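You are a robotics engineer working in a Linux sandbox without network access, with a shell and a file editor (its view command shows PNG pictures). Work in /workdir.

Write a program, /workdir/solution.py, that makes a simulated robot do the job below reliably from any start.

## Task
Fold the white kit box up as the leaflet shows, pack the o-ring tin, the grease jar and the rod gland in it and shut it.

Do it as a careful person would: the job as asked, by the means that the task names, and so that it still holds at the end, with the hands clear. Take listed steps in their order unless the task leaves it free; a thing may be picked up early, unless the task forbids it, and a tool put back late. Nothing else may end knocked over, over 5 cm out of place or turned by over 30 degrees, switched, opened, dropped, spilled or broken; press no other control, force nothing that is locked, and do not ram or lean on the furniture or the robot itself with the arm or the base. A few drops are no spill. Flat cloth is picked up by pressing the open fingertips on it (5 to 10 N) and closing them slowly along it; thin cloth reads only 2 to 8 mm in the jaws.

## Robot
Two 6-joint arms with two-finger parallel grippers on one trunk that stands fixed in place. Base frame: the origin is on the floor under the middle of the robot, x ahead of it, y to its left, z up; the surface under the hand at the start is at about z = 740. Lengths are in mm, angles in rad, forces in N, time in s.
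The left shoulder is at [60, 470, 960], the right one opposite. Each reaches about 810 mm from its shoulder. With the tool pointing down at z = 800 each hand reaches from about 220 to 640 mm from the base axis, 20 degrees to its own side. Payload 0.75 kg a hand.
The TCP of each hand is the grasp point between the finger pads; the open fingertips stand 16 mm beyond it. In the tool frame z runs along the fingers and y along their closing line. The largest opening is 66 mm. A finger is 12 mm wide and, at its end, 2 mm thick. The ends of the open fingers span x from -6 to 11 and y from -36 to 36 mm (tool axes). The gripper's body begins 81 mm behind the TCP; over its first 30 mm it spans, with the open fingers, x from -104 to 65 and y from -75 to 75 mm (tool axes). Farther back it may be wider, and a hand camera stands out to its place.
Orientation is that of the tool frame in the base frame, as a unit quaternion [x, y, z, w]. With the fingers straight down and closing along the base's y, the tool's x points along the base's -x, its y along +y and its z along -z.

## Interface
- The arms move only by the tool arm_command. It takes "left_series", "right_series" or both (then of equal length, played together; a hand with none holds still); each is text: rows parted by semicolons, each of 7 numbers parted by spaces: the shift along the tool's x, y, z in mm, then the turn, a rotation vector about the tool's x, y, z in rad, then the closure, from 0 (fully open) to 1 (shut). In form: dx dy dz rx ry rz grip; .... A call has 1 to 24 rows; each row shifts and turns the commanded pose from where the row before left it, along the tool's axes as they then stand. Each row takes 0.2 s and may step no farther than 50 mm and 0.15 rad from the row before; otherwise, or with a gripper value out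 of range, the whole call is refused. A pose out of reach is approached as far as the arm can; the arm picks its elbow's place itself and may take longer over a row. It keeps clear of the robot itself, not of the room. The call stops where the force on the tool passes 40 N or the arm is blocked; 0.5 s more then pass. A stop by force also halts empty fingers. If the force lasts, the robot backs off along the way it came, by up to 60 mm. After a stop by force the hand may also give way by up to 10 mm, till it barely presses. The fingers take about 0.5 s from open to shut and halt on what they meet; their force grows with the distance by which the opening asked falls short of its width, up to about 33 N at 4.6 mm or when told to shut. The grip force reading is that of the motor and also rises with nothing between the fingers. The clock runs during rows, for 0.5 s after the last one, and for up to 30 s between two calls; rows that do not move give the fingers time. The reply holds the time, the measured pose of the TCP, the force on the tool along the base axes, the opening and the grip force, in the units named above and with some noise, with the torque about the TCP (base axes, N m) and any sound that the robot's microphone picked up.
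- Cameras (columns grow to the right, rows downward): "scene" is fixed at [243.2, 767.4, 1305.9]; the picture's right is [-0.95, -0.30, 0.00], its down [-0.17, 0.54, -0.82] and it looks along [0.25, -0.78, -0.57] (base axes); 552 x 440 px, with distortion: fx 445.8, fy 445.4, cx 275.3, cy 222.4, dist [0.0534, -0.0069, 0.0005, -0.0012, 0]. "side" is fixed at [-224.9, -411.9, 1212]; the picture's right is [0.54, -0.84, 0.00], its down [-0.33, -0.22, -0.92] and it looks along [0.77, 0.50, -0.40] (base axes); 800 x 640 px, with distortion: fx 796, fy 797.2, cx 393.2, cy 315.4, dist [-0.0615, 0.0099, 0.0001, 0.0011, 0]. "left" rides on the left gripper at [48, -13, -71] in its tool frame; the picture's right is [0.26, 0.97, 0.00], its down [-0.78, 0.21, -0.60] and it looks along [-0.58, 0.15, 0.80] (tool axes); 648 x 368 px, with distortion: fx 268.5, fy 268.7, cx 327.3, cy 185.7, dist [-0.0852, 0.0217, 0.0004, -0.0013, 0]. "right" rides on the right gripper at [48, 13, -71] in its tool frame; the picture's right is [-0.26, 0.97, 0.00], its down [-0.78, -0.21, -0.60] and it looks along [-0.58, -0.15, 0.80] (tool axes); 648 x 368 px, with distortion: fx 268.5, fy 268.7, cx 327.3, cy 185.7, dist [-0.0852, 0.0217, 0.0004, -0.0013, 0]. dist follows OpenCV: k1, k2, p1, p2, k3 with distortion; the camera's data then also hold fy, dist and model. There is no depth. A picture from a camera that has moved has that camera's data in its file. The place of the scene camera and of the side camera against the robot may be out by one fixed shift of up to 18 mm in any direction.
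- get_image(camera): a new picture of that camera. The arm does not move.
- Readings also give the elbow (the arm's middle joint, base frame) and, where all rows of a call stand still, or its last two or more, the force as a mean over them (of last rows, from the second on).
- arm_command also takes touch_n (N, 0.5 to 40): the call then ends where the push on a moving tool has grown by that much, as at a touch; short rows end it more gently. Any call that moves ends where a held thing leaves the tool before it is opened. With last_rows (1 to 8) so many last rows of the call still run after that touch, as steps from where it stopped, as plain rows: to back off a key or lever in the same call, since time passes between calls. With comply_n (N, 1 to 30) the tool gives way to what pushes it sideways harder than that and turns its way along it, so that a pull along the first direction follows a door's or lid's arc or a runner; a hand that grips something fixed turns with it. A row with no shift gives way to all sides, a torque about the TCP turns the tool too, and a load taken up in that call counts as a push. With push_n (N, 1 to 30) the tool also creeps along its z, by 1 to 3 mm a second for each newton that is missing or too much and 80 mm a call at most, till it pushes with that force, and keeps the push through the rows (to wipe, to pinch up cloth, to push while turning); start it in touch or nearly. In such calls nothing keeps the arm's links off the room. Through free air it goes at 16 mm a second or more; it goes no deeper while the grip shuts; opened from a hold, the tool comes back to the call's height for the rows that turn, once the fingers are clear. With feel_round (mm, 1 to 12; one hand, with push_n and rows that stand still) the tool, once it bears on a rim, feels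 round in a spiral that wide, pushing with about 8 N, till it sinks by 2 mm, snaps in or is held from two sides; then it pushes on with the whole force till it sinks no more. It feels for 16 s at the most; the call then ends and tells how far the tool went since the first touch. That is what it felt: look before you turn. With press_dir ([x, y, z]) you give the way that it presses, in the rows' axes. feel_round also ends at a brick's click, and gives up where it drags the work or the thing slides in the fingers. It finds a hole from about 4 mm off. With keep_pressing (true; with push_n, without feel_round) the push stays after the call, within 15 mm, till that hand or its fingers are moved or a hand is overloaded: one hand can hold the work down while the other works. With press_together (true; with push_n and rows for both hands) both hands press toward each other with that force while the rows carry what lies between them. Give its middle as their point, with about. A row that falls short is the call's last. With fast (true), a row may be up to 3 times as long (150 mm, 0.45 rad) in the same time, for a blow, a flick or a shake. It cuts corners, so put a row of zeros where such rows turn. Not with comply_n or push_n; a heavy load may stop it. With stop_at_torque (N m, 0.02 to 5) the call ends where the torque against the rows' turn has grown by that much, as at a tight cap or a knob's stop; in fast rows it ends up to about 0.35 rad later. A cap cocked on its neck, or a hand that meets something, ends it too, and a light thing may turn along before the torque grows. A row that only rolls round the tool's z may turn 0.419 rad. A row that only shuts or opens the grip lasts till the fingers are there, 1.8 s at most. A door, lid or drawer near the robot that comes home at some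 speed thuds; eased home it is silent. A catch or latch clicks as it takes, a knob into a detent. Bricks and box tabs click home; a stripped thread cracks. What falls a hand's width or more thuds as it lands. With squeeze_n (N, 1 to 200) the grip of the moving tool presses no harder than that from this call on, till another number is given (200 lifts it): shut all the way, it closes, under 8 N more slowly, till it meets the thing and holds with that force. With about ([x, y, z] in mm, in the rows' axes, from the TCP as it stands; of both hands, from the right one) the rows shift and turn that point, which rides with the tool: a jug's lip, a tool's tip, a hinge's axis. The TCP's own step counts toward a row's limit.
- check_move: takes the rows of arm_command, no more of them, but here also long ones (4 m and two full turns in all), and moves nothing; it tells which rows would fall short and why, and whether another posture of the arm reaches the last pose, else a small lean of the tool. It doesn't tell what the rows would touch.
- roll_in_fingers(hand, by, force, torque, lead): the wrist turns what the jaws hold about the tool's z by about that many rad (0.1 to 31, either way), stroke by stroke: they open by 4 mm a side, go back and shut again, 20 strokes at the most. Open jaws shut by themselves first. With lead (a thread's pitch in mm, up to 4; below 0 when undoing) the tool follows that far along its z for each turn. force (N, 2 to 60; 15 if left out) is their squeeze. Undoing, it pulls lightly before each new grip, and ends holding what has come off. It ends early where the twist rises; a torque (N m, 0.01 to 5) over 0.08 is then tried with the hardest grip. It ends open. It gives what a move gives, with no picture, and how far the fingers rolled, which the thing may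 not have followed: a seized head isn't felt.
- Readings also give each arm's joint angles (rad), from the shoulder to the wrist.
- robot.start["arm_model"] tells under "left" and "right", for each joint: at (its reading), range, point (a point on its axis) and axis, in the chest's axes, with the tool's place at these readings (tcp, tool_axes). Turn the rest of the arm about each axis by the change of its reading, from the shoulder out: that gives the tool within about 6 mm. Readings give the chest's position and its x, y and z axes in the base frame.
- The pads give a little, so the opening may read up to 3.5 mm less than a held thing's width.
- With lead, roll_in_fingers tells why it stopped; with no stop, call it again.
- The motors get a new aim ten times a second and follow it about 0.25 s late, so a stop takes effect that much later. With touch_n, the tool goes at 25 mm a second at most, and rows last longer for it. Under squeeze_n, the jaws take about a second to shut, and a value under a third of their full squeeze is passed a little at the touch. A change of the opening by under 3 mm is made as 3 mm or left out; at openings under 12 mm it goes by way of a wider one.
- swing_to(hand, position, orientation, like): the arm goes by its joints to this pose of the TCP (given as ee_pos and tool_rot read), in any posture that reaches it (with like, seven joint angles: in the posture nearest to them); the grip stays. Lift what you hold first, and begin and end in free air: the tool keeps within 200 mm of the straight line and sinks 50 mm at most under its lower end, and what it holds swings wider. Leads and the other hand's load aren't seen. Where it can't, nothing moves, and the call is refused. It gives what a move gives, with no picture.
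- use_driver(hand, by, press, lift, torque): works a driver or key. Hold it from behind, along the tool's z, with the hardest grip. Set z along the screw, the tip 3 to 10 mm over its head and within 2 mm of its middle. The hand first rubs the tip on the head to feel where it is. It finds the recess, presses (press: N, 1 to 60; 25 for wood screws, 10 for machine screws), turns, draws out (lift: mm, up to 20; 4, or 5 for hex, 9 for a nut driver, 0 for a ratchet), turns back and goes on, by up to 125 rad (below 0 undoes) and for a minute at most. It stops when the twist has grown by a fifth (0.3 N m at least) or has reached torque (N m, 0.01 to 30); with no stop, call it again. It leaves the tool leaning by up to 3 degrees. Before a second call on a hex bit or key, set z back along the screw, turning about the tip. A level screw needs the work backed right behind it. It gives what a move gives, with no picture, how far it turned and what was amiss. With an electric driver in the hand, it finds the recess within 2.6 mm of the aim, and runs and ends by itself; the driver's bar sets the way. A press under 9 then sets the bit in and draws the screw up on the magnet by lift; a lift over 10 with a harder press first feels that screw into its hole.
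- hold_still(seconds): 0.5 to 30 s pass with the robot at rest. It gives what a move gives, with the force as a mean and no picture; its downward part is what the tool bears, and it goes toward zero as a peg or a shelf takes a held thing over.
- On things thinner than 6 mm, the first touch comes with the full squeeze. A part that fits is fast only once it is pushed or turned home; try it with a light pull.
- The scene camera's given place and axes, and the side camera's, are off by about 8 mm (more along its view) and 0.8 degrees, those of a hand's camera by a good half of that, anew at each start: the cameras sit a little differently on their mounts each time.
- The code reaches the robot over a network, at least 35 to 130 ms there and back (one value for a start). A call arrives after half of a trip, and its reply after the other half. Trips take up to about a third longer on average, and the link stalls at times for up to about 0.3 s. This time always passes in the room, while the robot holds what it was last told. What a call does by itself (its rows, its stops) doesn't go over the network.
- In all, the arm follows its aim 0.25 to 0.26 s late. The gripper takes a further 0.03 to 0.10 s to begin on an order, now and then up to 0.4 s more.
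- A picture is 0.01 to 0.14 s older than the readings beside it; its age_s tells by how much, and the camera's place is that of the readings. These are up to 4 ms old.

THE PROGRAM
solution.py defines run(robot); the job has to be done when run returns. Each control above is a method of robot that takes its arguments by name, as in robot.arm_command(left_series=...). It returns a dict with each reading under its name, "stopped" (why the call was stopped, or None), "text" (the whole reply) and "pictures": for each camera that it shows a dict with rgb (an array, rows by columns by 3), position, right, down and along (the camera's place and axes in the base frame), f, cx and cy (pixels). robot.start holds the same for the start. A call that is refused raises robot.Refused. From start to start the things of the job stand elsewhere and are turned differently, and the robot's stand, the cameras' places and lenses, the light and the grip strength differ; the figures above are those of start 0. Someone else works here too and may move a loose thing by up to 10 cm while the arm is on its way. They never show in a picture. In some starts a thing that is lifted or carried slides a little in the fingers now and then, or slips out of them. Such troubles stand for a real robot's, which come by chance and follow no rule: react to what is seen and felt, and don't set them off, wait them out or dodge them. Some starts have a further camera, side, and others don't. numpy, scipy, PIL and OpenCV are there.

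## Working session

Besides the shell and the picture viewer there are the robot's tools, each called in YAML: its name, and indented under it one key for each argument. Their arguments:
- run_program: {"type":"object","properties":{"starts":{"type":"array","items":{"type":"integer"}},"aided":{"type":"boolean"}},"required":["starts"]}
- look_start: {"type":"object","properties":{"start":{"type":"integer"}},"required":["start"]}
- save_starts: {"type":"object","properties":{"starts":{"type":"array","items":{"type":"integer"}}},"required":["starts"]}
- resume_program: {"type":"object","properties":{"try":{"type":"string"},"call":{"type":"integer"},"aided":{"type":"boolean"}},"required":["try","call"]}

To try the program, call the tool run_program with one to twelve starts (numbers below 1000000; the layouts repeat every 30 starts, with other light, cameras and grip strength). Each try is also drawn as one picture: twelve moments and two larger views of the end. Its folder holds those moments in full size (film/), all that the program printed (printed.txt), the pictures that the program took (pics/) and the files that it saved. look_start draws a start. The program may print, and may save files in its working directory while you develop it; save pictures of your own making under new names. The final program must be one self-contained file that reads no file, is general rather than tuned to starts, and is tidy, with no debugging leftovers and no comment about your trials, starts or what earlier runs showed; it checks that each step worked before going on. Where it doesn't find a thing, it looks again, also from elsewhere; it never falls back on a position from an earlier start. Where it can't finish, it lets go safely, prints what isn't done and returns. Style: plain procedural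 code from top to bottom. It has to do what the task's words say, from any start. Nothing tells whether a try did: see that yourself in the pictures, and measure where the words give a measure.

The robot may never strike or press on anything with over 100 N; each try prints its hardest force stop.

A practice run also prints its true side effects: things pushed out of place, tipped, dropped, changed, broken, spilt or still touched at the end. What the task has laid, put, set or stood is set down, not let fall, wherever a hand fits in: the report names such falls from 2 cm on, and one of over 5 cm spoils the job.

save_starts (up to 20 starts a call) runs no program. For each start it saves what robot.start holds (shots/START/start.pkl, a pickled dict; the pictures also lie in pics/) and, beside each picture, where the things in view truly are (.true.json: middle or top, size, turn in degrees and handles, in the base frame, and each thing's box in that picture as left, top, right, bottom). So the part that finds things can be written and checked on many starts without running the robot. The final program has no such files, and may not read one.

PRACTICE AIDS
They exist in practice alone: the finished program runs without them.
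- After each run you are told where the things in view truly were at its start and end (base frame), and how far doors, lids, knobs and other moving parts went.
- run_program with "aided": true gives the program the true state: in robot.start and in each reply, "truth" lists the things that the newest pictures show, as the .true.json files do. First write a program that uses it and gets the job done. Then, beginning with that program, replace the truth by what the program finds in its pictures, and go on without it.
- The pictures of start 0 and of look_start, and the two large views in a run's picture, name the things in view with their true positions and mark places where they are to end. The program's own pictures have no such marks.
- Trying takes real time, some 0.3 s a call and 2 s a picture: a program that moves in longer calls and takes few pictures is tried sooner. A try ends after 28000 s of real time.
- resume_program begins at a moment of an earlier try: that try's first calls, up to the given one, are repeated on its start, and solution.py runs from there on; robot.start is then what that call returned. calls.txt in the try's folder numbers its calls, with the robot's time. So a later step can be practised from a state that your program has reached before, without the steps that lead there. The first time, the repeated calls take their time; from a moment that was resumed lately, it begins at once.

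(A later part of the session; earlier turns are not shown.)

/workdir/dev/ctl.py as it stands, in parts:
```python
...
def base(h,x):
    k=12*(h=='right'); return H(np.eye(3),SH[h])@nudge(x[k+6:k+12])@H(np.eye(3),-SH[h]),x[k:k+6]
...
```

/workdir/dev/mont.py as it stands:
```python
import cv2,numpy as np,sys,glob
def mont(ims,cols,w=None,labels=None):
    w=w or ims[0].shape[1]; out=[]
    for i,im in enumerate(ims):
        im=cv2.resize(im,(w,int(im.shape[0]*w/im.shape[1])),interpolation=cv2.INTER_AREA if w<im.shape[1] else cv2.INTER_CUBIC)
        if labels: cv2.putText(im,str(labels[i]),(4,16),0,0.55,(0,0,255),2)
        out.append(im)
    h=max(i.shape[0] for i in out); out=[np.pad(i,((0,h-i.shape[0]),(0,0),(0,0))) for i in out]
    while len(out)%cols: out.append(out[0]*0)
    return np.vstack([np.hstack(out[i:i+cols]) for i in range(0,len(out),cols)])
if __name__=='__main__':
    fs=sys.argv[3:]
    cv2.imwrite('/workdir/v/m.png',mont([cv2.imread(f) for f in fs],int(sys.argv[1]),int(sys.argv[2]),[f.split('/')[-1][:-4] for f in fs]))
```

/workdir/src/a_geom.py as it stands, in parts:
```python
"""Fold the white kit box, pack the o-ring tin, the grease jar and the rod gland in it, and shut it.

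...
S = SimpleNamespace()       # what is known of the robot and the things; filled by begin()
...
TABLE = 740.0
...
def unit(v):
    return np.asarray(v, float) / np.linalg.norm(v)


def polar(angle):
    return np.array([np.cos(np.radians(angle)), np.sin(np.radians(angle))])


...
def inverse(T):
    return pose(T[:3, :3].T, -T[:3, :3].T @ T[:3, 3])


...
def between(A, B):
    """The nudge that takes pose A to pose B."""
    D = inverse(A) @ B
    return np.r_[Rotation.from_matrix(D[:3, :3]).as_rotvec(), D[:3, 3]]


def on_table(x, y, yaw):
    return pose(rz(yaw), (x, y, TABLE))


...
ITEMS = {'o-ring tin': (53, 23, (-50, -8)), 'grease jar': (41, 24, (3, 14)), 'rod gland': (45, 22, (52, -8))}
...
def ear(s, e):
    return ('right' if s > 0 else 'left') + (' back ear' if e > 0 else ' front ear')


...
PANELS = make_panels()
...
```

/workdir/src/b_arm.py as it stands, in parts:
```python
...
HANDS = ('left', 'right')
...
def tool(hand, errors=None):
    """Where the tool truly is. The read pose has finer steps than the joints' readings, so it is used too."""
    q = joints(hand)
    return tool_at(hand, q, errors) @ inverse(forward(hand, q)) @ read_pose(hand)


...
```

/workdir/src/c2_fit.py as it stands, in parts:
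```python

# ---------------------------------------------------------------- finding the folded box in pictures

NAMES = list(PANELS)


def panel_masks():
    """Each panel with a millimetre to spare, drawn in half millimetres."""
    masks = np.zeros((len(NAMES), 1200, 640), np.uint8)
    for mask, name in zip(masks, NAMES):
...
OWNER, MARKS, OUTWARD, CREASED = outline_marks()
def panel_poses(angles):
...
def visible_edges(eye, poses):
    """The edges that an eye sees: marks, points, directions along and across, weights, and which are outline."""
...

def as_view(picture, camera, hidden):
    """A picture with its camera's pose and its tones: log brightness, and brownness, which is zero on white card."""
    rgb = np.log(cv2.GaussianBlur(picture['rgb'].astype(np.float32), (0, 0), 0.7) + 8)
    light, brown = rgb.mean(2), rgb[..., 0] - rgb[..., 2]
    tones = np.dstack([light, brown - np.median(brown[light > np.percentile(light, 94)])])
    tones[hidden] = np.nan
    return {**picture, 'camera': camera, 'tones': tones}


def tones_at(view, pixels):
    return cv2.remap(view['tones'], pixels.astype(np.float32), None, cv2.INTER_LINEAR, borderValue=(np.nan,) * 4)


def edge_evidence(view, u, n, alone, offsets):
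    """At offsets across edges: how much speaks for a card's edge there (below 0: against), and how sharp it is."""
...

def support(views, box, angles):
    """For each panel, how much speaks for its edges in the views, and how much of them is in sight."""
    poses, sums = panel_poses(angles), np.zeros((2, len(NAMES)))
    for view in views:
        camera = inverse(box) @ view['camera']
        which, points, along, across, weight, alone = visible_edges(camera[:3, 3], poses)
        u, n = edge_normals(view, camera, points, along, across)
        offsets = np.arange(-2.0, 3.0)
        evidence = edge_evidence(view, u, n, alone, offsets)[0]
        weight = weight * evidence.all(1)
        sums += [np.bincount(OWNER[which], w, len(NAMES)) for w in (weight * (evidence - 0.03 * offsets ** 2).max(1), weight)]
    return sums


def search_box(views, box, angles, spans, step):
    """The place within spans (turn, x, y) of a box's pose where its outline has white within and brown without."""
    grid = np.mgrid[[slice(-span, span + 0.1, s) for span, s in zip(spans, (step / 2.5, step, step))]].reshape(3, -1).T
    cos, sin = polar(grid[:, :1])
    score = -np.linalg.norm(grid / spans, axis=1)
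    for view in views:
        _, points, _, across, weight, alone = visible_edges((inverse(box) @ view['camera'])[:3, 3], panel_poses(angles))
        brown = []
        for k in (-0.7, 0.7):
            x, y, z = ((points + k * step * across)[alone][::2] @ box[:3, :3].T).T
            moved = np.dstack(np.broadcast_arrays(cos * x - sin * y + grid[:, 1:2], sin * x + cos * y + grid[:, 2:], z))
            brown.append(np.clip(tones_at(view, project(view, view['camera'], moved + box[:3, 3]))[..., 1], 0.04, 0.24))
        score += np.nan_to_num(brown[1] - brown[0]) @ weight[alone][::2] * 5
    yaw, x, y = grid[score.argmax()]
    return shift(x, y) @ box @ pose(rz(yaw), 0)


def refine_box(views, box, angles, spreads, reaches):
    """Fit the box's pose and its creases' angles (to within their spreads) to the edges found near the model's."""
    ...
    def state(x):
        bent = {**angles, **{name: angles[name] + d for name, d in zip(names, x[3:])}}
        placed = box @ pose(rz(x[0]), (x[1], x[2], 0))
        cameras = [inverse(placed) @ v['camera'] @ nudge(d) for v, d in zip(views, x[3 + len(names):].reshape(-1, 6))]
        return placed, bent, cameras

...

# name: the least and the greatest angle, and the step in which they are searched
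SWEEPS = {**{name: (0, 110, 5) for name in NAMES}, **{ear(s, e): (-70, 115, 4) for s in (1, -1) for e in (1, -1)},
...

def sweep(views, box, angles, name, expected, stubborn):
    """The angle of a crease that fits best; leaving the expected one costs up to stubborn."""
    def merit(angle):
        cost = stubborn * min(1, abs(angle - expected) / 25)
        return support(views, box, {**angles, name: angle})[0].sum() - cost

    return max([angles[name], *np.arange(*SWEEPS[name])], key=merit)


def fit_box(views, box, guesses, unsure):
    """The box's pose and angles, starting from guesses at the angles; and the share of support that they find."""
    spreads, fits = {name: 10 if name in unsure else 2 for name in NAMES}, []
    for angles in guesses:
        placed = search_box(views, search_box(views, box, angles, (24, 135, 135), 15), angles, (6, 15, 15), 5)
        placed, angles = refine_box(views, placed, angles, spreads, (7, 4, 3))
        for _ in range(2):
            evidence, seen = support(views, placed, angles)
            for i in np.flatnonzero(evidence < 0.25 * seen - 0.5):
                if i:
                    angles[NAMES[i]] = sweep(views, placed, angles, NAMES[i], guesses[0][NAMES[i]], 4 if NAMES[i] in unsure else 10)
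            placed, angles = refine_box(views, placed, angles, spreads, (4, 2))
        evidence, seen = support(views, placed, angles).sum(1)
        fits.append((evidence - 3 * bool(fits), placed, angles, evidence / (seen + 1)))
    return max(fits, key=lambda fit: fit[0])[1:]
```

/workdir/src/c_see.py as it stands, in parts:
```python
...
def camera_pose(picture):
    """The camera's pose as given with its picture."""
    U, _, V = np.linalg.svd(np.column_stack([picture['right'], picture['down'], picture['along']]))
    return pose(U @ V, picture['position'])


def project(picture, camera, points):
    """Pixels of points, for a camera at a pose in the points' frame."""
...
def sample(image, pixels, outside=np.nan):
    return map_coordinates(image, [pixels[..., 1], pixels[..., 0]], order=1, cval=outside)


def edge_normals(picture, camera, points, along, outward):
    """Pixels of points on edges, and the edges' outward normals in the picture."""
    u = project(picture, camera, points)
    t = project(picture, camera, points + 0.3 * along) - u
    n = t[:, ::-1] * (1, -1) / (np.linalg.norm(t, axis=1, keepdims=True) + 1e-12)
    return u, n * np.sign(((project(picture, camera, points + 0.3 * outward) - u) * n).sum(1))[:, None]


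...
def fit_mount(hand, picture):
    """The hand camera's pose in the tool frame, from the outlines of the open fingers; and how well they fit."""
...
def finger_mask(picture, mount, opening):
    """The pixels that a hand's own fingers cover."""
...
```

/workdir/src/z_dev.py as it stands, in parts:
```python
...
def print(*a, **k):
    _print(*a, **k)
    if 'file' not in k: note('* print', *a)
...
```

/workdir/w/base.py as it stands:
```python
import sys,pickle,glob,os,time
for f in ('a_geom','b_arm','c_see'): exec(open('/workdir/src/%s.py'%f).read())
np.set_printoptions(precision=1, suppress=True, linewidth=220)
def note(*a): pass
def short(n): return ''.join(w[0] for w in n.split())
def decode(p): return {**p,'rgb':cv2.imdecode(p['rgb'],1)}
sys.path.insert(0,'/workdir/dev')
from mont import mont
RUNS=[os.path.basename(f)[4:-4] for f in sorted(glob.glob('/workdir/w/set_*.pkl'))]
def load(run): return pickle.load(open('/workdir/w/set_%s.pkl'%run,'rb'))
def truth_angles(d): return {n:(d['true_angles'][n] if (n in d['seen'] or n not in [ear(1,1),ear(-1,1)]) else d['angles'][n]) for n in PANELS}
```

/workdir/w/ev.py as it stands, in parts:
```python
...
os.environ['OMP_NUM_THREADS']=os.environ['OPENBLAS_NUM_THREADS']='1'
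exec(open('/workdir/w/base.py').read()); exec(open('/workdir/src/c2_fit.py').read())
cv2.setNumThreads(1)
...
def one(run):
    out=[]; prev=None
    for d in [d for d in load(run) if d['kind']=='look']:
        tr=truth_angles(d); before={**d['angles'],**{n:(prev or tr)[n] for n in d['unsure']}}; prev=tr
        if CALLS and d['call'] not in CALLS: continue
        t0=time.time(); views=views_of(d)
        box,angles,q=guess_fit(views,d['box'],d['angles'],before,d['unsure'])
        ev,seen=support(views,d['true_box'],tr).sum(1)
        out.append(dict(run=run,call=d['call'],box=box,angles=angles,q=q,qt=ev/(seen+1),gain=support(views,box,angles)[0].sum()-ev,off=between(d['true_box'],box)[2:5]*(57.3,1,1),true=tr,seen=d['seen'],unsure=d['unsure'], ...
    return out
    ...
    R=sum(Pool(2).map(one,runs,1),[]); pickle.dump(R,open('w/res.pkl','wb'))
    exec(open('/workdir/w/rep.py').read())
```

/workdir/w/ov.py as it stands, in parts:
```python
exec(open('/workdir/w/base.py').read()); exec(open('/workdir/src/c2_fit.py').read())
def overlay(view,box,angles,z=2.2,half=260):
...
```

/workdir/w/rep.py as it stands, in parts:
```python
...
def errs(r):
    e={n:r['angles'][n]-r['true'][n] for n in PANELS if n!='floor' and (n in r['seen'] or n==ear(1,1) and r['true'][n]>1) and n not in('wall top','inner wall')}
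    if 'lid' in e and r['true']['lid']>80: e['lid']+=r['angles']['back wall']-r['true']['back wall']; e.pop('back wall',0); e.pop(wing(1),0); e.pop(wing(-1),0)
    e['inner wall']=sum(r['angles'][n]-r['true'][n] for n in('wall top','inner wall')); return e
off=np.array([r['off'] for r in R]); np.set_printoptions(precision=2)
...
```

View /workdir/v/m.png

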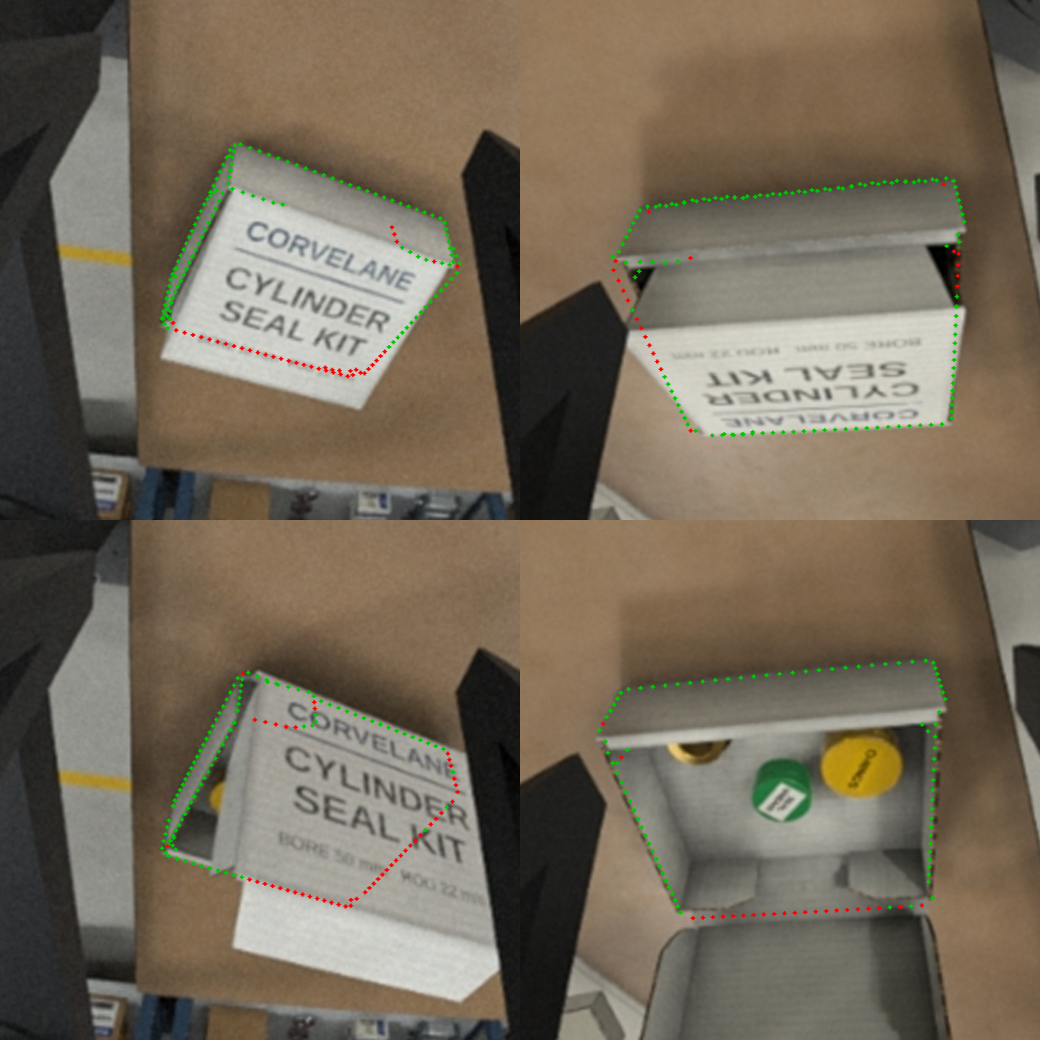

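```bash
cd /workdir && python3 - <<'E'
s=open('src/c2_fit.py').read()
a=s.index("def support("); b=s.index("def search_box(")
s=s[:a]+'''def support(views, box, angles):
    """For each panel: how much speaks for its edges in the views, how much of them is in sight, and how much is missing."""
    poses, sums = panel_poses(angles), np.zeros((3, len(NAMES)))
    for view in views:
        camera, offsets = inverse(box) @ view['camera'], np.arange(-2.0, 3.0)
        which, points, along, across, weight, alone = visible_edges(camera[:3, 3], poses)
        evidence = edge_evidence(view, *edge_normals(view, camera, points, along, across), alone, offsets)[0]
        weight, evidence = weight * evidence.all(1), (evidence - 0.03 * offsets ** 2).max(1)
        sums += [np.bincount(OWNER[which], weight * v, len(NAMES)) for v in (evidence, 1, evidence < 0)]
    return sums


'''+s[b:]
a=s.index("# name: the least and"); 
s=s[:a]+'''def sweep(views, box, angles, name, expected, stubborn):
    """The angle of a crease that fits best; leaving the expected one costs up to stubborn."""
    def merit(angle):
        cost = stubborn * min(1, abs(angle - expected) / 25)
        return support(views, box, {**angles, name: angle})[0].sum() - cost

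    return max([angles[name], *np.arange(*SWEEPS[name])], key=merit)


def fit_box(views, box, guesses, unsure):
    """The box's pose and angles, starting from guesses at the angles; and the share of its edges that is found."""
    spreads, fits = {name: 10 if name in unsure else 2 for name in NAMES}, []
    for angles in guesses:
        placed = search_box(views, search_box(views, box, angles, (24, 135, 135), 15), angles, (6, 15, 15), 5)
        placed, angles = refine_box(views, placed, angles, spreads, (7, 4, 3))
        for doubtful in (unsure, ()):
            for name, missing in zip(NAMES[1:], support(views, placed, angles)[2, 1:]):
                if name in doubtful or missing > 4:
                    angles[name] = sweep(views, placed, angles, name, guesses[0][name], 4 if name in unsure else 10)
            placed, angles = refine_box(views, placed, angles, spreads, (4, 2))
        evidence, seen, missing = support(views, placed, angles).sum(1)
        fits.append((evidence - 3 * bool(fits), placed, angles, 1 - (missing + 1) / (seen + 1)))
    return max(fits, key=lambda fit: fit[0])[1:]
'''
s=s.replace('''NAMES = list(PANELS)
''','''NAMES = list(PANELS)

# name: the least and the greatest angle of a crease, and the step in which it is searched
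SWEEPS = {**{name: (-3, 112, 5) for name in NAMES}, **{ear(s, e): (-70, 115, 4) for s in (1, -1) for e in (1, -1)},
          'front wall': (-2, 91, 2.5), 'back wall': (-1.5, 90.5, 1.5), 'lid': (-4, 96, 2)}
''')
s=s.replace("{name: angles[name] + d for name, d in zip(names, x[3:])}}","{name: np.clip(angles[name] + d, *SWEEPS[name][:2]) for name, d in zip(names, x[3:])}}")
open('src/c2_fit.py','w').write(s)
s=open('w/ev.py').read()
s=s.replace("ev,seen=support","ev,seen,_=support")
open('w/ev.py','w').write(s)
s=open('w/rep.py').read()
s=s.replace("r['angles'][n]-r['true'][n] for n in('wall top','inner wall')); return e","r['angles'][n]-r['true'][n] for n in('wall top','inner wall'))*(r['true']['front wall']<80); return e")
open('w/rep.py','w').write(s)
E
N=45 timeout 570 python3 w/ev.py 060_start3 060_start9 062_start1 062_start7 076_start2 076_start13 087_start11 087_start14 069_start2 069_start8
```

```text
279 t 1.2 off mean [-0.06 -0.5   0.24] p50 [0.16 0.63 0.4 ] p95 [0.42 1.27 1.32] q [0.77 0.87 0.96]
fw 1.2/2.9 bw 0.4/1.3 l 0.7/1.6 lf 0.5/2.2 rbe 0.7/1.8 rlw 0.5/1.4 lbe 1.5/3.4 lfe 0.9/3.2 llw 0.6/1.3 iw 1.0/3.8 ls 0.7/1.6
060_start3 703 -0.0 -0.7 0.7 q 0.98 gain 18 lf:94-21 llw:90+5
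060_start3 721 -0.1 -1.2 3.0 q 0.77 gain -42 l:44+47 lf:71+24
060_start9 596 -0.3 -1.0 0.2 q 0.98 gain 3 lf:86-23
062_start1 654 0.0 -1.1 -0.1 q 0.97 gain 11 l:45+6
076_start2 474 -0.1 -1.4 0.0 q 0.90 gain 4 iw:27+18
076_start2 572 -0.1 -0.9 2.2 q 0.94 gain 5 fw:52+5
076_start13 538 -0.4 -0.4 1.8 q 0.89 gain 13 iw:39+99
087_start11 546 0.0 -0.9 1.9 q 0.88 gain 10 fw:90-9
087_start11 569 -0.0 -1.1 2.1 q 0.87 gain 21 fw:90-9
087_start11 592 -0.0 -1.2 1.5 q 0.87 gain 17 fw:90-9
087_start11 645 -0.2 -1.2 1.4 q 0.90 gain -1 lf:88-29
087_start14 688 0.1 0.6 -0.2 q 0.98 gain 3 lf:87-24
bad 12
```

```bash
cd /workdir && cat > w/init.py <<'E'
exec(open('/workdir/w/base.py').read()); exec(open('/workdir/src/c2_fit.py').read())
import json
flat={n:0. for n in NAMES}
def find(views):
    box=search_box(views,on_table(390,120,0),flat,(70,175,175),25)
    return search_box(views,box,flat,(12,30,30),10)
def rep(tag,views,B,groups):
    out=tag
    for g in groups:
        vs=[v for k,v in views.items() if k in g]
        o=between(B,find(vs)); out+=' | %3.0f %3.0f'%(o[2]*57.3,np.linalg.norm(o[3:]))
    print(out,end='   ' if int(tag[-2:])%2==0 else '\n')
for s in range(30):
    st=pickle.load(open('shots/%d/start.pkl'%s,'rb')); S.reply=st; S.errors=np.zeros(24); views={}
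    tr=[t for f in glob.glob('shots/%d/pics/*.true.json'%s) for t in (lambda j: j if isinstance(j,list) else j.get('things',[]))(json.load(open(f))) if t['name']=='white kit box'][0]
    B=on_table(*tr['centre'][:2],tr['yaw'])
    for k,p in st['pictures'].items():
        if k in HANDS: m=fit_mount(k,p)[0]; views[k]=as_view(p,tool(k)@m,finger_mask(p,m,66))
        else: views[k]=as_view(p,camera_pose(p),np.zeros(p['rgb'].shape[:2],bool))
    rep('%2d'%s,views,B,[('left','right','scene','side'),('scene',),('left','right')])
E
time python3 w/init.py
```

```text
 0 |  -2  15 |  -2  16 |   2  12    1 |   1   4 |  -1   9 |   1   4
 2 |   1  18 |   1  21 |   1  13    3 |   2  19 |  -2  15 |   2  23
 4 |   1  24 |   1  40 |   5  24    5 |  -1  16 |  -1  14 |   3  29
 6 |  -1   0 |  -1  10 |  -1   0    7 |  -3   4 |   1  40 |  -3   4
 8 |   2  13 |   2  13 |   2  13    9 |  -1  14 |  -1  41 |   1  16
10 |   1  19 |   1  23 |   5  22   11 |   0  20 |   0  29 |   0  32
12 |  -1  12 |  -1  19 |  -1  12   13 |   1  13 |   1  13 |  -3  32
14 |   2   7 |   2   6 |   2  16   15 |   1  12 |   1  10 |   1   6
16 |   3  15 |  -1  18 |  -1   7   17 |  -1  13 |  -1  13 |  -1  23
18 |   2   9 |  -2   5 |   2  13   19 |   1   2 |   1   4 |   1  16
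20 |  -2   9 |  -2  11 |  -2   6   21 |  -2  10 |   2  20 |  -2  15
22 |   0  11 |   0  11 |   0   3   23 |   0   6 |   0  11 |   4  29
24 |  -0  22 |  -0  22 |  -0  22   25 |   0  16 |   0  16 |   0  20
26 |   2   8 |   0  39 |   2  14   27 |   1   5 |   1   7 |   5  21
28 |   2  21 |   2  16 |   0   6   29 |   1  35 |   1  37 |  -3  21
real	0m12.052s
user	0m10.316s
sys	0m2.390s
```

```bash
cd /workdir && cat > w/it0.py <<'E'
exec(open('/workdir/w/base.py').read())
ims=[];lab=[]
for run in RUNS[::2]:
    seen=set()
    for d in load(run):
        if d['kind']=='find_item_below':
            v=d['views'][0]; p=decode(v['pic']); n=min(d['items'],key=lambda n:np.linalg.norm(d['items'][n][:2]-d['tools']['right'][:2,3]))
            if n in seen: continue
            seen.add(n); c=project(p,v['camera'],d['items'][n]+(0,0,12)); im=cv2.getRectSubPix(p['rgb'][...,::-1].copy(),(140,140),tuple(c))
            a=np.array([polar(t) for t in range(0,360,20)])*ITEMS[n][0]/2
            im=cv2.resize(im,None,fx=1.5,fy=1.5,interpolation=cv2.INTER_CUBIC)
            for z in (0,ITEMS[n][1]):
                for u in project(p,v['camera'],d['items'][n]+np.c_[a,np.full(18,z)]): cv2.circle(im,tuple((((u-c+70)*1.5-.5)*16).astype(int)),14,(255,0,0) if z else (0,0,255),-1,cv2.LINE_AA,4)
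            ims.append((n,im))
ims=[i for n,i in sorted(ims,key=lambda t:t[0])]
cv2.imwrite('v/m.png',mont(ims[:6]+ims[10:16]+ims[-6:],6))
E
python3 w/it0.py
```

```text
(no output)
```

View /workdir/v/m.png

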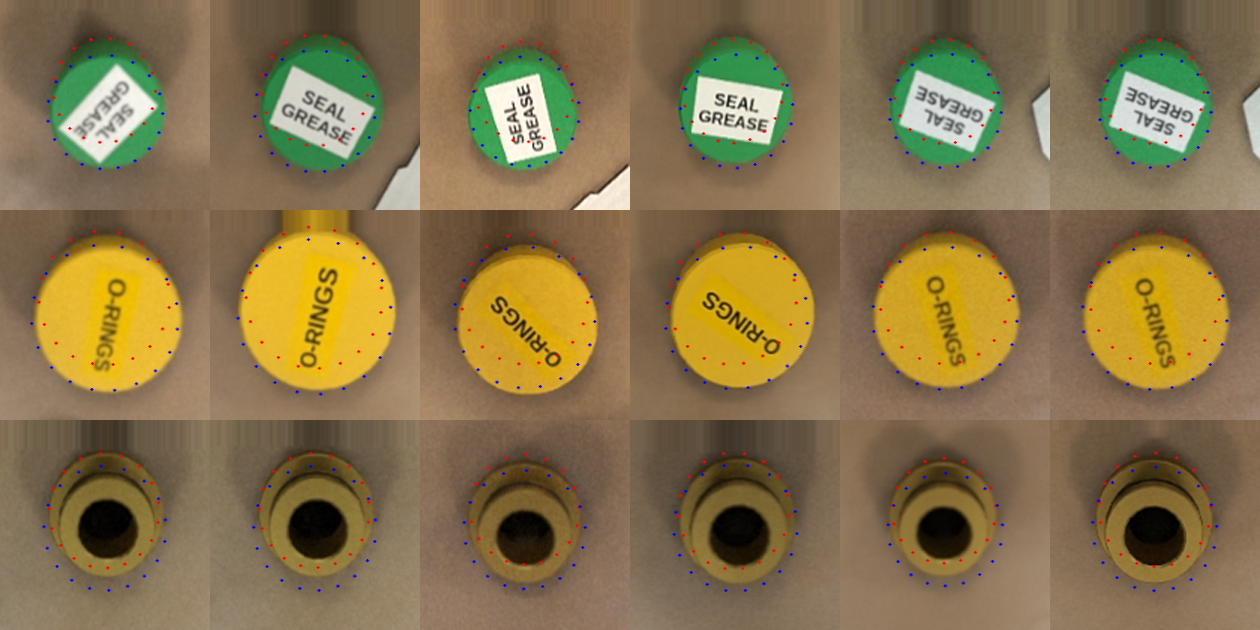

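```bash
cd /workdir && cat > w/it1.py <<'E'
exec(open('/workdir/w/base.py').read())
import collections
np.set_printoptions(precision=2)
acc=collections.defaultdict(list); ring=np.array([[*polar(t),0] for t in range(0,360,20)])
for run in RUNS:
    for d in load(run):
        if d['kind'] in('find_item_below','find_items'):
            v=d['views'][0]; p=decode(v['pic']); im=np.log(cv2.GaussianBlur(p['rgb'].astype(np.float32),(0,0),.8)+8); im[finger_mask(p,v['mount'],v['opening'])]=np.nan
            F=np.dstack([im[...,0]-im[...,1],im[...,1]-im[...,2],im.mean(2)-np.nanpercentile(im.mean(2),75)])
            for n,c in d['items'].items():
                if n not in d['seen'] or c[2]>741: continue
                R,h=ITEMS[n][0]/2,ITEMS[n][1]
                for k,r,z in (('top',.85*R if n[0]!='r' else 14.5,h),('mid',4,h),('out',R+14,0)):
                    u=project(p,v['camera'],c+ring*r+(0,0,z)); x=np.array([sample(F[...,i],u) for i in range(3)])
                    if np.isfinite(x).all(): acc[n[0],k].append(np.median(x,1))
for k in sorted(acc): print(k,len(acc[k]),*np.percentile(acc[k],[1,10,50,90,99],0).T)
E
python3 w/it1.py
```

```text
('g', 'mid') 240 [-0.07 -0.03  0.    0.01  0.05] [-0.01  0.    0.03  0.07  0.08] [-0.14 -0.06  0.12  0.22  0.37]
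('g', 'out') 164 [0.04 0.11 0.16 0.19 0.23] [0.14 0.18 0.23 0.28 0.3 ] [-0.54 -0.45 -0.36 -0.26 -0.14]
('g', 'top') 221 [-0.96 -0.88 -0.55 -0.3  -0.18] [0.24 0.28 0.43 0.54 0.6 ] [-0.65 -0.55 -0.4  -0.23 -0.12]
('o', 'mid') 162 [0.12 0.14 0.19 0.22 0.25] [0.44 0.92 1.35 1.78 1.96] [-0.69 -0.57 -0.45 -0.31 -0.04]
('o', 'out') 90 [0.12 0.15 0.18 0.2  0.24] [0.2  0.21 0.25 0.29 0.31] [-0.51 -0.48 -0.38 -0.31 -0.25]
('o', 'top') 139 [0.14 0.16 0.2  0.22 0.25] [0.74 0.84 1.24 1.4  1.44] [-0.35 -0.31 -0.18 -0.09 -0.02]
('r', 'mid') 305 [0.02 0.16 0.34 0.43 0.52] [0.11 0.17 0.81 0.95 1.01] [-2.44 -2.23 -1.9  -1.69 -1.52]
('r', 'out') 213 [0.1  0.11 0.17 0.21 0.22] [0.18 0.19 0.22 0.27 0.29] [-0.48 -0.41 -0.3  -0.19 -0.14]
('r', 'top') 266 [0.07 0.11 0.17 0.21 0.23] [0.45 0.5  0.61 0.66 0.7 ] [-0.57 -0.48 -0.25  0.03  0.23]
```

```bash
cd /workdir && cat > src/c3_items.py <<'E'


# ---------------------------------------------------------------- finding the items in pictures

def from_above(view, middle, half, z):
    """The table as seen from straight above in steps of 2 mm: the points, and their redness, yellowness and darkness."""
    x, y = np.mgrid[-half:half + 1:2, -half:half + 1:2]
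    points = np.dstack([x + middle[0], y + middle[1], np.full(x.shape, z)])
    red, green, blue = view['logs'].transpose(2, 0, 1)
    colours = np.dstack([red - green, green - blue, np.nanpercentile(green, 75) - green])
    pixels = project(view, view['camera'], points).astype(np.float32)
    return points, cv2.remap(colours, pixels, None, cv2.INTER_LINEAR, borderValue=(np.nan,) * 4)


def ring_mean(image, inner, outer):
    """For each point of a view from above, the mean over a ring round it."""
    r = np.hypot(*np.mgrid[-46:47:2, -46:47:2])
    ring = np.clip(np.minimum(r - inner, outer - r) / 3 + 0.5, 0, 1)
    return cv2.filter2D(np.nan_to_num(np.clip(image, 0, 1)), -1, ring / ring.sum(), borderType=cv2.BORDER_CONSTANT)


def spot_item(view, name, middle, half):
    """How well the best match for an item near a point fits (0 to 1), and where it is."""
    diameter, height, _ = ITEMS[name]
    gland, r = name == 'rod gland', diameter / 2
    points, colours = from_above(view, middle, half + 40, TABLE + height * (1 if gland else 0.65))
    redness, yellowness, darkness = colours.transpose(2, 0, 1)
    if gland:
        brass, bore = (yellowness - 0.33) / 0.15, (darkness - 0.7) / 0.5
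        fit = (ring_mean(bore, -3, 10.5) - ring_mean(bore, 11.5, 17)) * np.minimum(1, 1.5 * ring_mean(brass, 12, 17))
    else:
        colour = (yellowness - 0.55) / 0.2 * (darkness < 1.3) if name == 'o-ring tin' else -redness / 0.3
        fit = ring_mean(colour, 0.7 * r, r) - ring_mean(colour, r + 1, r + 12)
    best = np.unravel_index(fit.argmax(), fit.shape)
    weight = np.maximum(0, fit - 0.8 * fit[best] + 1e-9) * (np.linalg.norm(points - points[best], axis=2) < 9)
    return fit[best], np.array([*np.tensordot(weight, points, 2)[:2] / (weight.sum() + 1e-12), TABLE])
E
python3 - <<'E'
s=open('/workdir/src/c2_fit.py').read()
a=s.index("def as_view("); b=s.index("def tones_at(")
s=s[:a]+'''def as_view(picture, camera, hidden):
    """A picture with its camera's pose, its log colours, and its tones: brightness, and brownness (zero on white card)."""
    logs = np.log(cv2.GaussianBlur(picture['rgb'].astype(np.float32), (0, 0), 0.7) + 8)
    logs[hidden] = np.nan
    light, brown = logs.mean(2), logs[..., 0] - logs[..., 2]
    brown -= np.median(brown[light >= np.nanpercentile(light, 91)])
    return {**picture, 'camera': camera, 'logs': logs, 'tones': np.dstack([light, brown])}


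'''+s[b:]
open('/workdir/src/c2_fit.py','w').write(s)
E
cat > w/it2.py <<'E'
exec(open('/workdir/w/base.py').read()); exec(open('/workdir/src/c2_fit.py').read()); exec(open('/workdir/src/c3_items.py').read())
import collections
np.set_printoptions(precision=2)
acc=collections.defaultdict(list); false=[]; miss=[]
for run in RUNS:
    D=[d for d in load(run) if d['kind'] in('find_item_below','find_items')]; pend=None
    for d in D:
        v=d['views'][0]; p=decode(v['pic']); view=as_view(p,v['camera'],finger_mask(p,v['mount'],v['opening']))
        kind='below' if d['kind']!='find_items' else 'A' if d['tools']['right'][0,3]>320 else 'ready'; found={}
        for n,c in d['items'].items():
            if kind=='below' and np.linalg.norm(c[:2]-d['tools']['right'][:2,3])>60: continue
            q,pt=spot_item(view,n,(460,-140),260); e=(pt-c)[:2]; away=unit((c-v['camera'][:3,3])[:2]); found[n]=(q,np.linalg.norm(e))
            if np.linalg.norm(e)>10: false.append((round(float(q),2),n[0],run,d['call'],kind))
            elif q>.4: acc[kind,n[0],int(c[2]>741)].append((q,e@away,np.linalg.norm(e)))
        if kind=='A': pend=found
        if kind=='ready' and pend:
            for n in found:
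                q,e=max(found[n],pend.get(n,(0,99)))
                if q<.5 or e>6: miss.append('%s:%d %s %.2f %.0f %s'%(run,d['call'],n[0],q,e,d['items'][n]))
for k in sorted(acc): a=np.array(acc[k]); print(k,len(a),'q',np.percentile(a[:,0],[5,50]),'away %.1f'%a[:,1].mean(),'err',np.percentile(a[:,2],[50,95,100]))
print(sorted(false)[::-1][:8]); print(len(miss),miss[:25])
E
time python3 w/it2.py
```

```text
('A', 'g', 0) 110 q [0.54 0.76] away 1.1 err [1.66 3.76 6.73]
('A', 'o', 0) 78 q [0.82 0.9 ] away 0.4 err [1.66 3.24 3.86]
('A', 'o', 1) 81 q [0.44 0.82] away 1.8 err [2.88 3.88 4.28]
('A', 'r', 0) 134 q [0.71 0.85] away -0.8 err [1.42 3.21 5.74]
('below', 'g', 0) 32 q [0.71 0.73] away 2.4 err [2.87 4.47 5.18]
('below', 'o', 0) 29 q [0.88 0.9 ] away 2.4 err [2.66 4.56 4.95]
('below', 'r', 0) 31 q [0.88 0.91] away 0.0 err [1.37 2.59 3.13]
('ready', 'g', 0) 71 q [0.53 0.62] away 4.3 err [4.99 7.36 8.27]
('ready', 'g', 1) 32 q [0.5  0.53] away -8.8 err [8.99 9.82 9.92]
('ready', 'o', 0) 51 q [0.53 0.66] away 1.5 err [2.68 4.9  4.92]
('ready', 'o', 1) 81 q [0.77 0.81] away 3.0 err [3.01 4.14 4.99]
('ready', 'r', 0) 113 q [0.67 0.86] away -0.5 err [1.31 3.   4.97]
('ready', 'r', 1) 4 q [0.41 0.47] away -0.3 err [1.24 2.03 2.09]
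[(0.66, 'g', '069_start4', 46, 'ready'), (0.66, 'g', '069_start4', 30, 'ready'), (0.65, 'g', '076_start5', 47, 'ready'), (0.65, 'g', '076_start5', 31, 'ready'), (0.59, 'g', '060_start9', 30, 'ready'), (0.56, 'g', '087_start10', 77, 'ready'), (0.56, 'g', '087_start10', 58, 'ready'), (0.56, 'g', '062_start12', 612, 'ready')]
72 ['060_start0:30 g 0.55 10 [ 586. -260.  740.]', '060_start0:635 g 0.54 9 [370.  -4. 743.]', '060_start0:642 g 0.53 10 [370.  -4. 743.]', '060_start0:658 g 0.54 10 [370.  -4. 743.]', '060_start0:658 r 0.22 21 [412. -39. 743.]', '060_start21:586 g 0.51 9 [372.   2. 743.]', '060_start21:593 g 0.50 10 [372.   2. 743.]', '060_start21:609 g 0.51 10 [372.   2. 743.]', '060_start21:609 r 0.40 1 [412. -32. 743.]', '060_start3:627 g 0.55 10 [372.   1. 743.]', '060_start3:634 g 0.54 10 [372.   1. 743.]', '060_start3:650 g 0.55 10 [372.   1. 743.]', '060_start3:650 r 0.30 2 [411. -32. 743.]', '060_start9:30 g 0.59 14 [ 597. -193.  740.]', '060_start9:508 g 0.59 6 [ 561. -263.  740.]', '060_start9:547 g 0.47 11 [370.   2. 743.]', '060_start9:554 g 0.47 11 [370.   2. 743.]', '060_start9:570 g 0.48 12 [370.   2. 743.]', '060_start9:570 r 0.33 2 [414. -32. 743.]', '062_start1:602 g 0.54 9 [370.   3. 743.]', '062_start1:609 g 0.54 9 [370.   3. 743.]', '062_start1:625 g 0.54 9 [370.   3. 743.]', '062_start1:625 r 0.39 2 [413. -32. 743.]', '062_start12:605 g 0.55 10 [373.   3. 743.]', '062_start12:612 g 0.56 10 [373.   3. 743.]']
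real	0m27.910s
user	0m27.478s
sys	0m0.310s
```

```bash
cd /workdir && python3 - <<'E'
s=open('/workdir/src/c3_items.py').read()
s=s.replace("(1 if gland else 0.65)","(1 if gland else 0.85)")
s=s.replace('''        fit = ring_mean(colour, 0.7 * r, r) - ring_mean(colour, r + 1, r + 12)
''','''        colour = cv2.morphologyEx(np.nan_to_num(colour), cv2.MORPH_CLOSE, cv2.getStructuringElement(cv2.MORPH_ELLIPSE, (15, 15)))
        fit = ring_mean(colour, 0.5 * r, r) - ring_mean(colour, r + 1, r + 12)
''')
open('/workdir/src/c3_items.py','w').write(s)
E
python3 w/it2.py | cut -c1-700
cat > w/it3.py <<'E'
exec(open('/workdir/w/base.py').read()); exec(open('/workdir/src/c2_fit.py').read()); exec(open('/workdir/src/c3_items.py').read())
ims=[];lab=[]
for run in RUNS[::2][:10]:
    d=[d for d in load(run) if d['kind']=='find_items'][0]
    v=d['views'][0]; p=decode(v['pic']); view=as_view(p,v['camera'],finger_mask(p,v['mount'],v['opening']))
    pts,col=from_above(view,(460,-200),260,TABLE); im=cv2.remap(p['rgb'][...,::-1].copy(),project(view,view['camera'],pts).astype(np.float32),None,1)
    m=(col[...,0]>.03)&(col[...,0]+col[...,1]>.17)&(col[...,1]<.42)&(col[...,2]<1); im[~m]=im[~m]//2+np.array([110,0,0],np.uint8)
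    cv2.rectangle(im,(30,60),(99,200),(0,0,255)); ims.append(im[::-1,::-1].copy()); lab.append(run[9:])
cv2.imwrite('v/m.png',mont(ims,5,labels=lab))
E
python3 w/it3.py
```

```text
('A', 'g', 0) 109 q [0.72 0.88] away -2.2 err [2.34 6.43 7.98]
('A', 'o', 0) 78 q [0.83 0.93] away -0.9 err [2.13 5.07 6.3 ]
('A', 'o', 1) 81 q [0.46 0.84] away -1.6 err [2.42 5.62 6.25]
('A', 'r', 0) 134 q [0.71 0.85] away -0.8 err [1.42 3.21 5.74]
('below', 'g', 0) 32 q [0.91 0.92] away -0.0 err [1.43 3.   3.89]
('below', 'o', 0) 29 q [0.92 0.94] away 0.7 err [1.45 2.91 3.19]
('below', 'r', 0) 31 q [0.88 0.91] away 0.0 err [1.37 2.59 3.13]
('ready', 'g', 0) 81 q [0.58 0.74] away -0.7 err [1.7  4.23 4.78]
('ready', 'g', 1) 12 q [0.6  0.62] away -4.5 err [8.68 9.84 9.93]
('ready', 'o', 0) 51 q [0.57 0.71] away -1.2 err [4.38 6.7  7.4 ]
('ready', 'o', 1) 81 q [0.76 0.83] away -1.2 err [1.49 2.62 2.95]
('ready', 'r', 0) 113 q [0.67 0.86] away -0.5 err [1.31 3.   4.97]
('ready', 'r', 1) 4 q [0.41 0.47] away -0.3 err [1.24 2.03 2.09]
[(0.7, 'g', '076_start8', 622, 'ready'), (0.7, 'g', '076_start8', 606, 'ready'), (0.7, 'g', '076_start5', 31, 'ready'), (0.69, 'g', '087_start14', 657, 'ready'), (0.69, 'g', '087_start14', 641, 'ready'), (0.69, 'g', '087_start14', 634, 'ready'), (0.69, 'g', '076_start8', 599, 'ready'), (0.69, 'g', '060_start3', 627, 'ready')]
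72 ['060_start0:46 g 0.73 6 [ 586. -260.  740.]', '060_start0:596 g 0.73 7 [ 586. -260.  740.]', '060_start0:612 g 0.73 7 [ 586. -260.  740.]', '060_start0:619 g 0.73 7 [ 586. -260.  740.]', '060_start0:635 g 0.69 11 [370.  -4. 743.]', '060_start0:642 g 0.69 12 [370.  -4. 743.]', '060_start0:658 g 0.69 12 [370.  -4. 743.]', '060_start0:658 r 0.22 21 [412. -39. 743.]', '060_start21:586 g 0.61 11 [372.   2. 743.]', '060_start21:593 g 0.62 12 [372.   2. 743.]', '060_start21:609 g 0.62 12 [372.   2. 743.]', '060_start21:609 r 0.40 1 [412. -32. 743.]', '060_start3:59 o 0.85 6 [ 545. -264.  740.]', '060_start3:78 o 0.84 6 [ 545. -264.  740.]', '060_start3:97 o 0.84 6 [ 545. -264.  740.]', '060_sta
```

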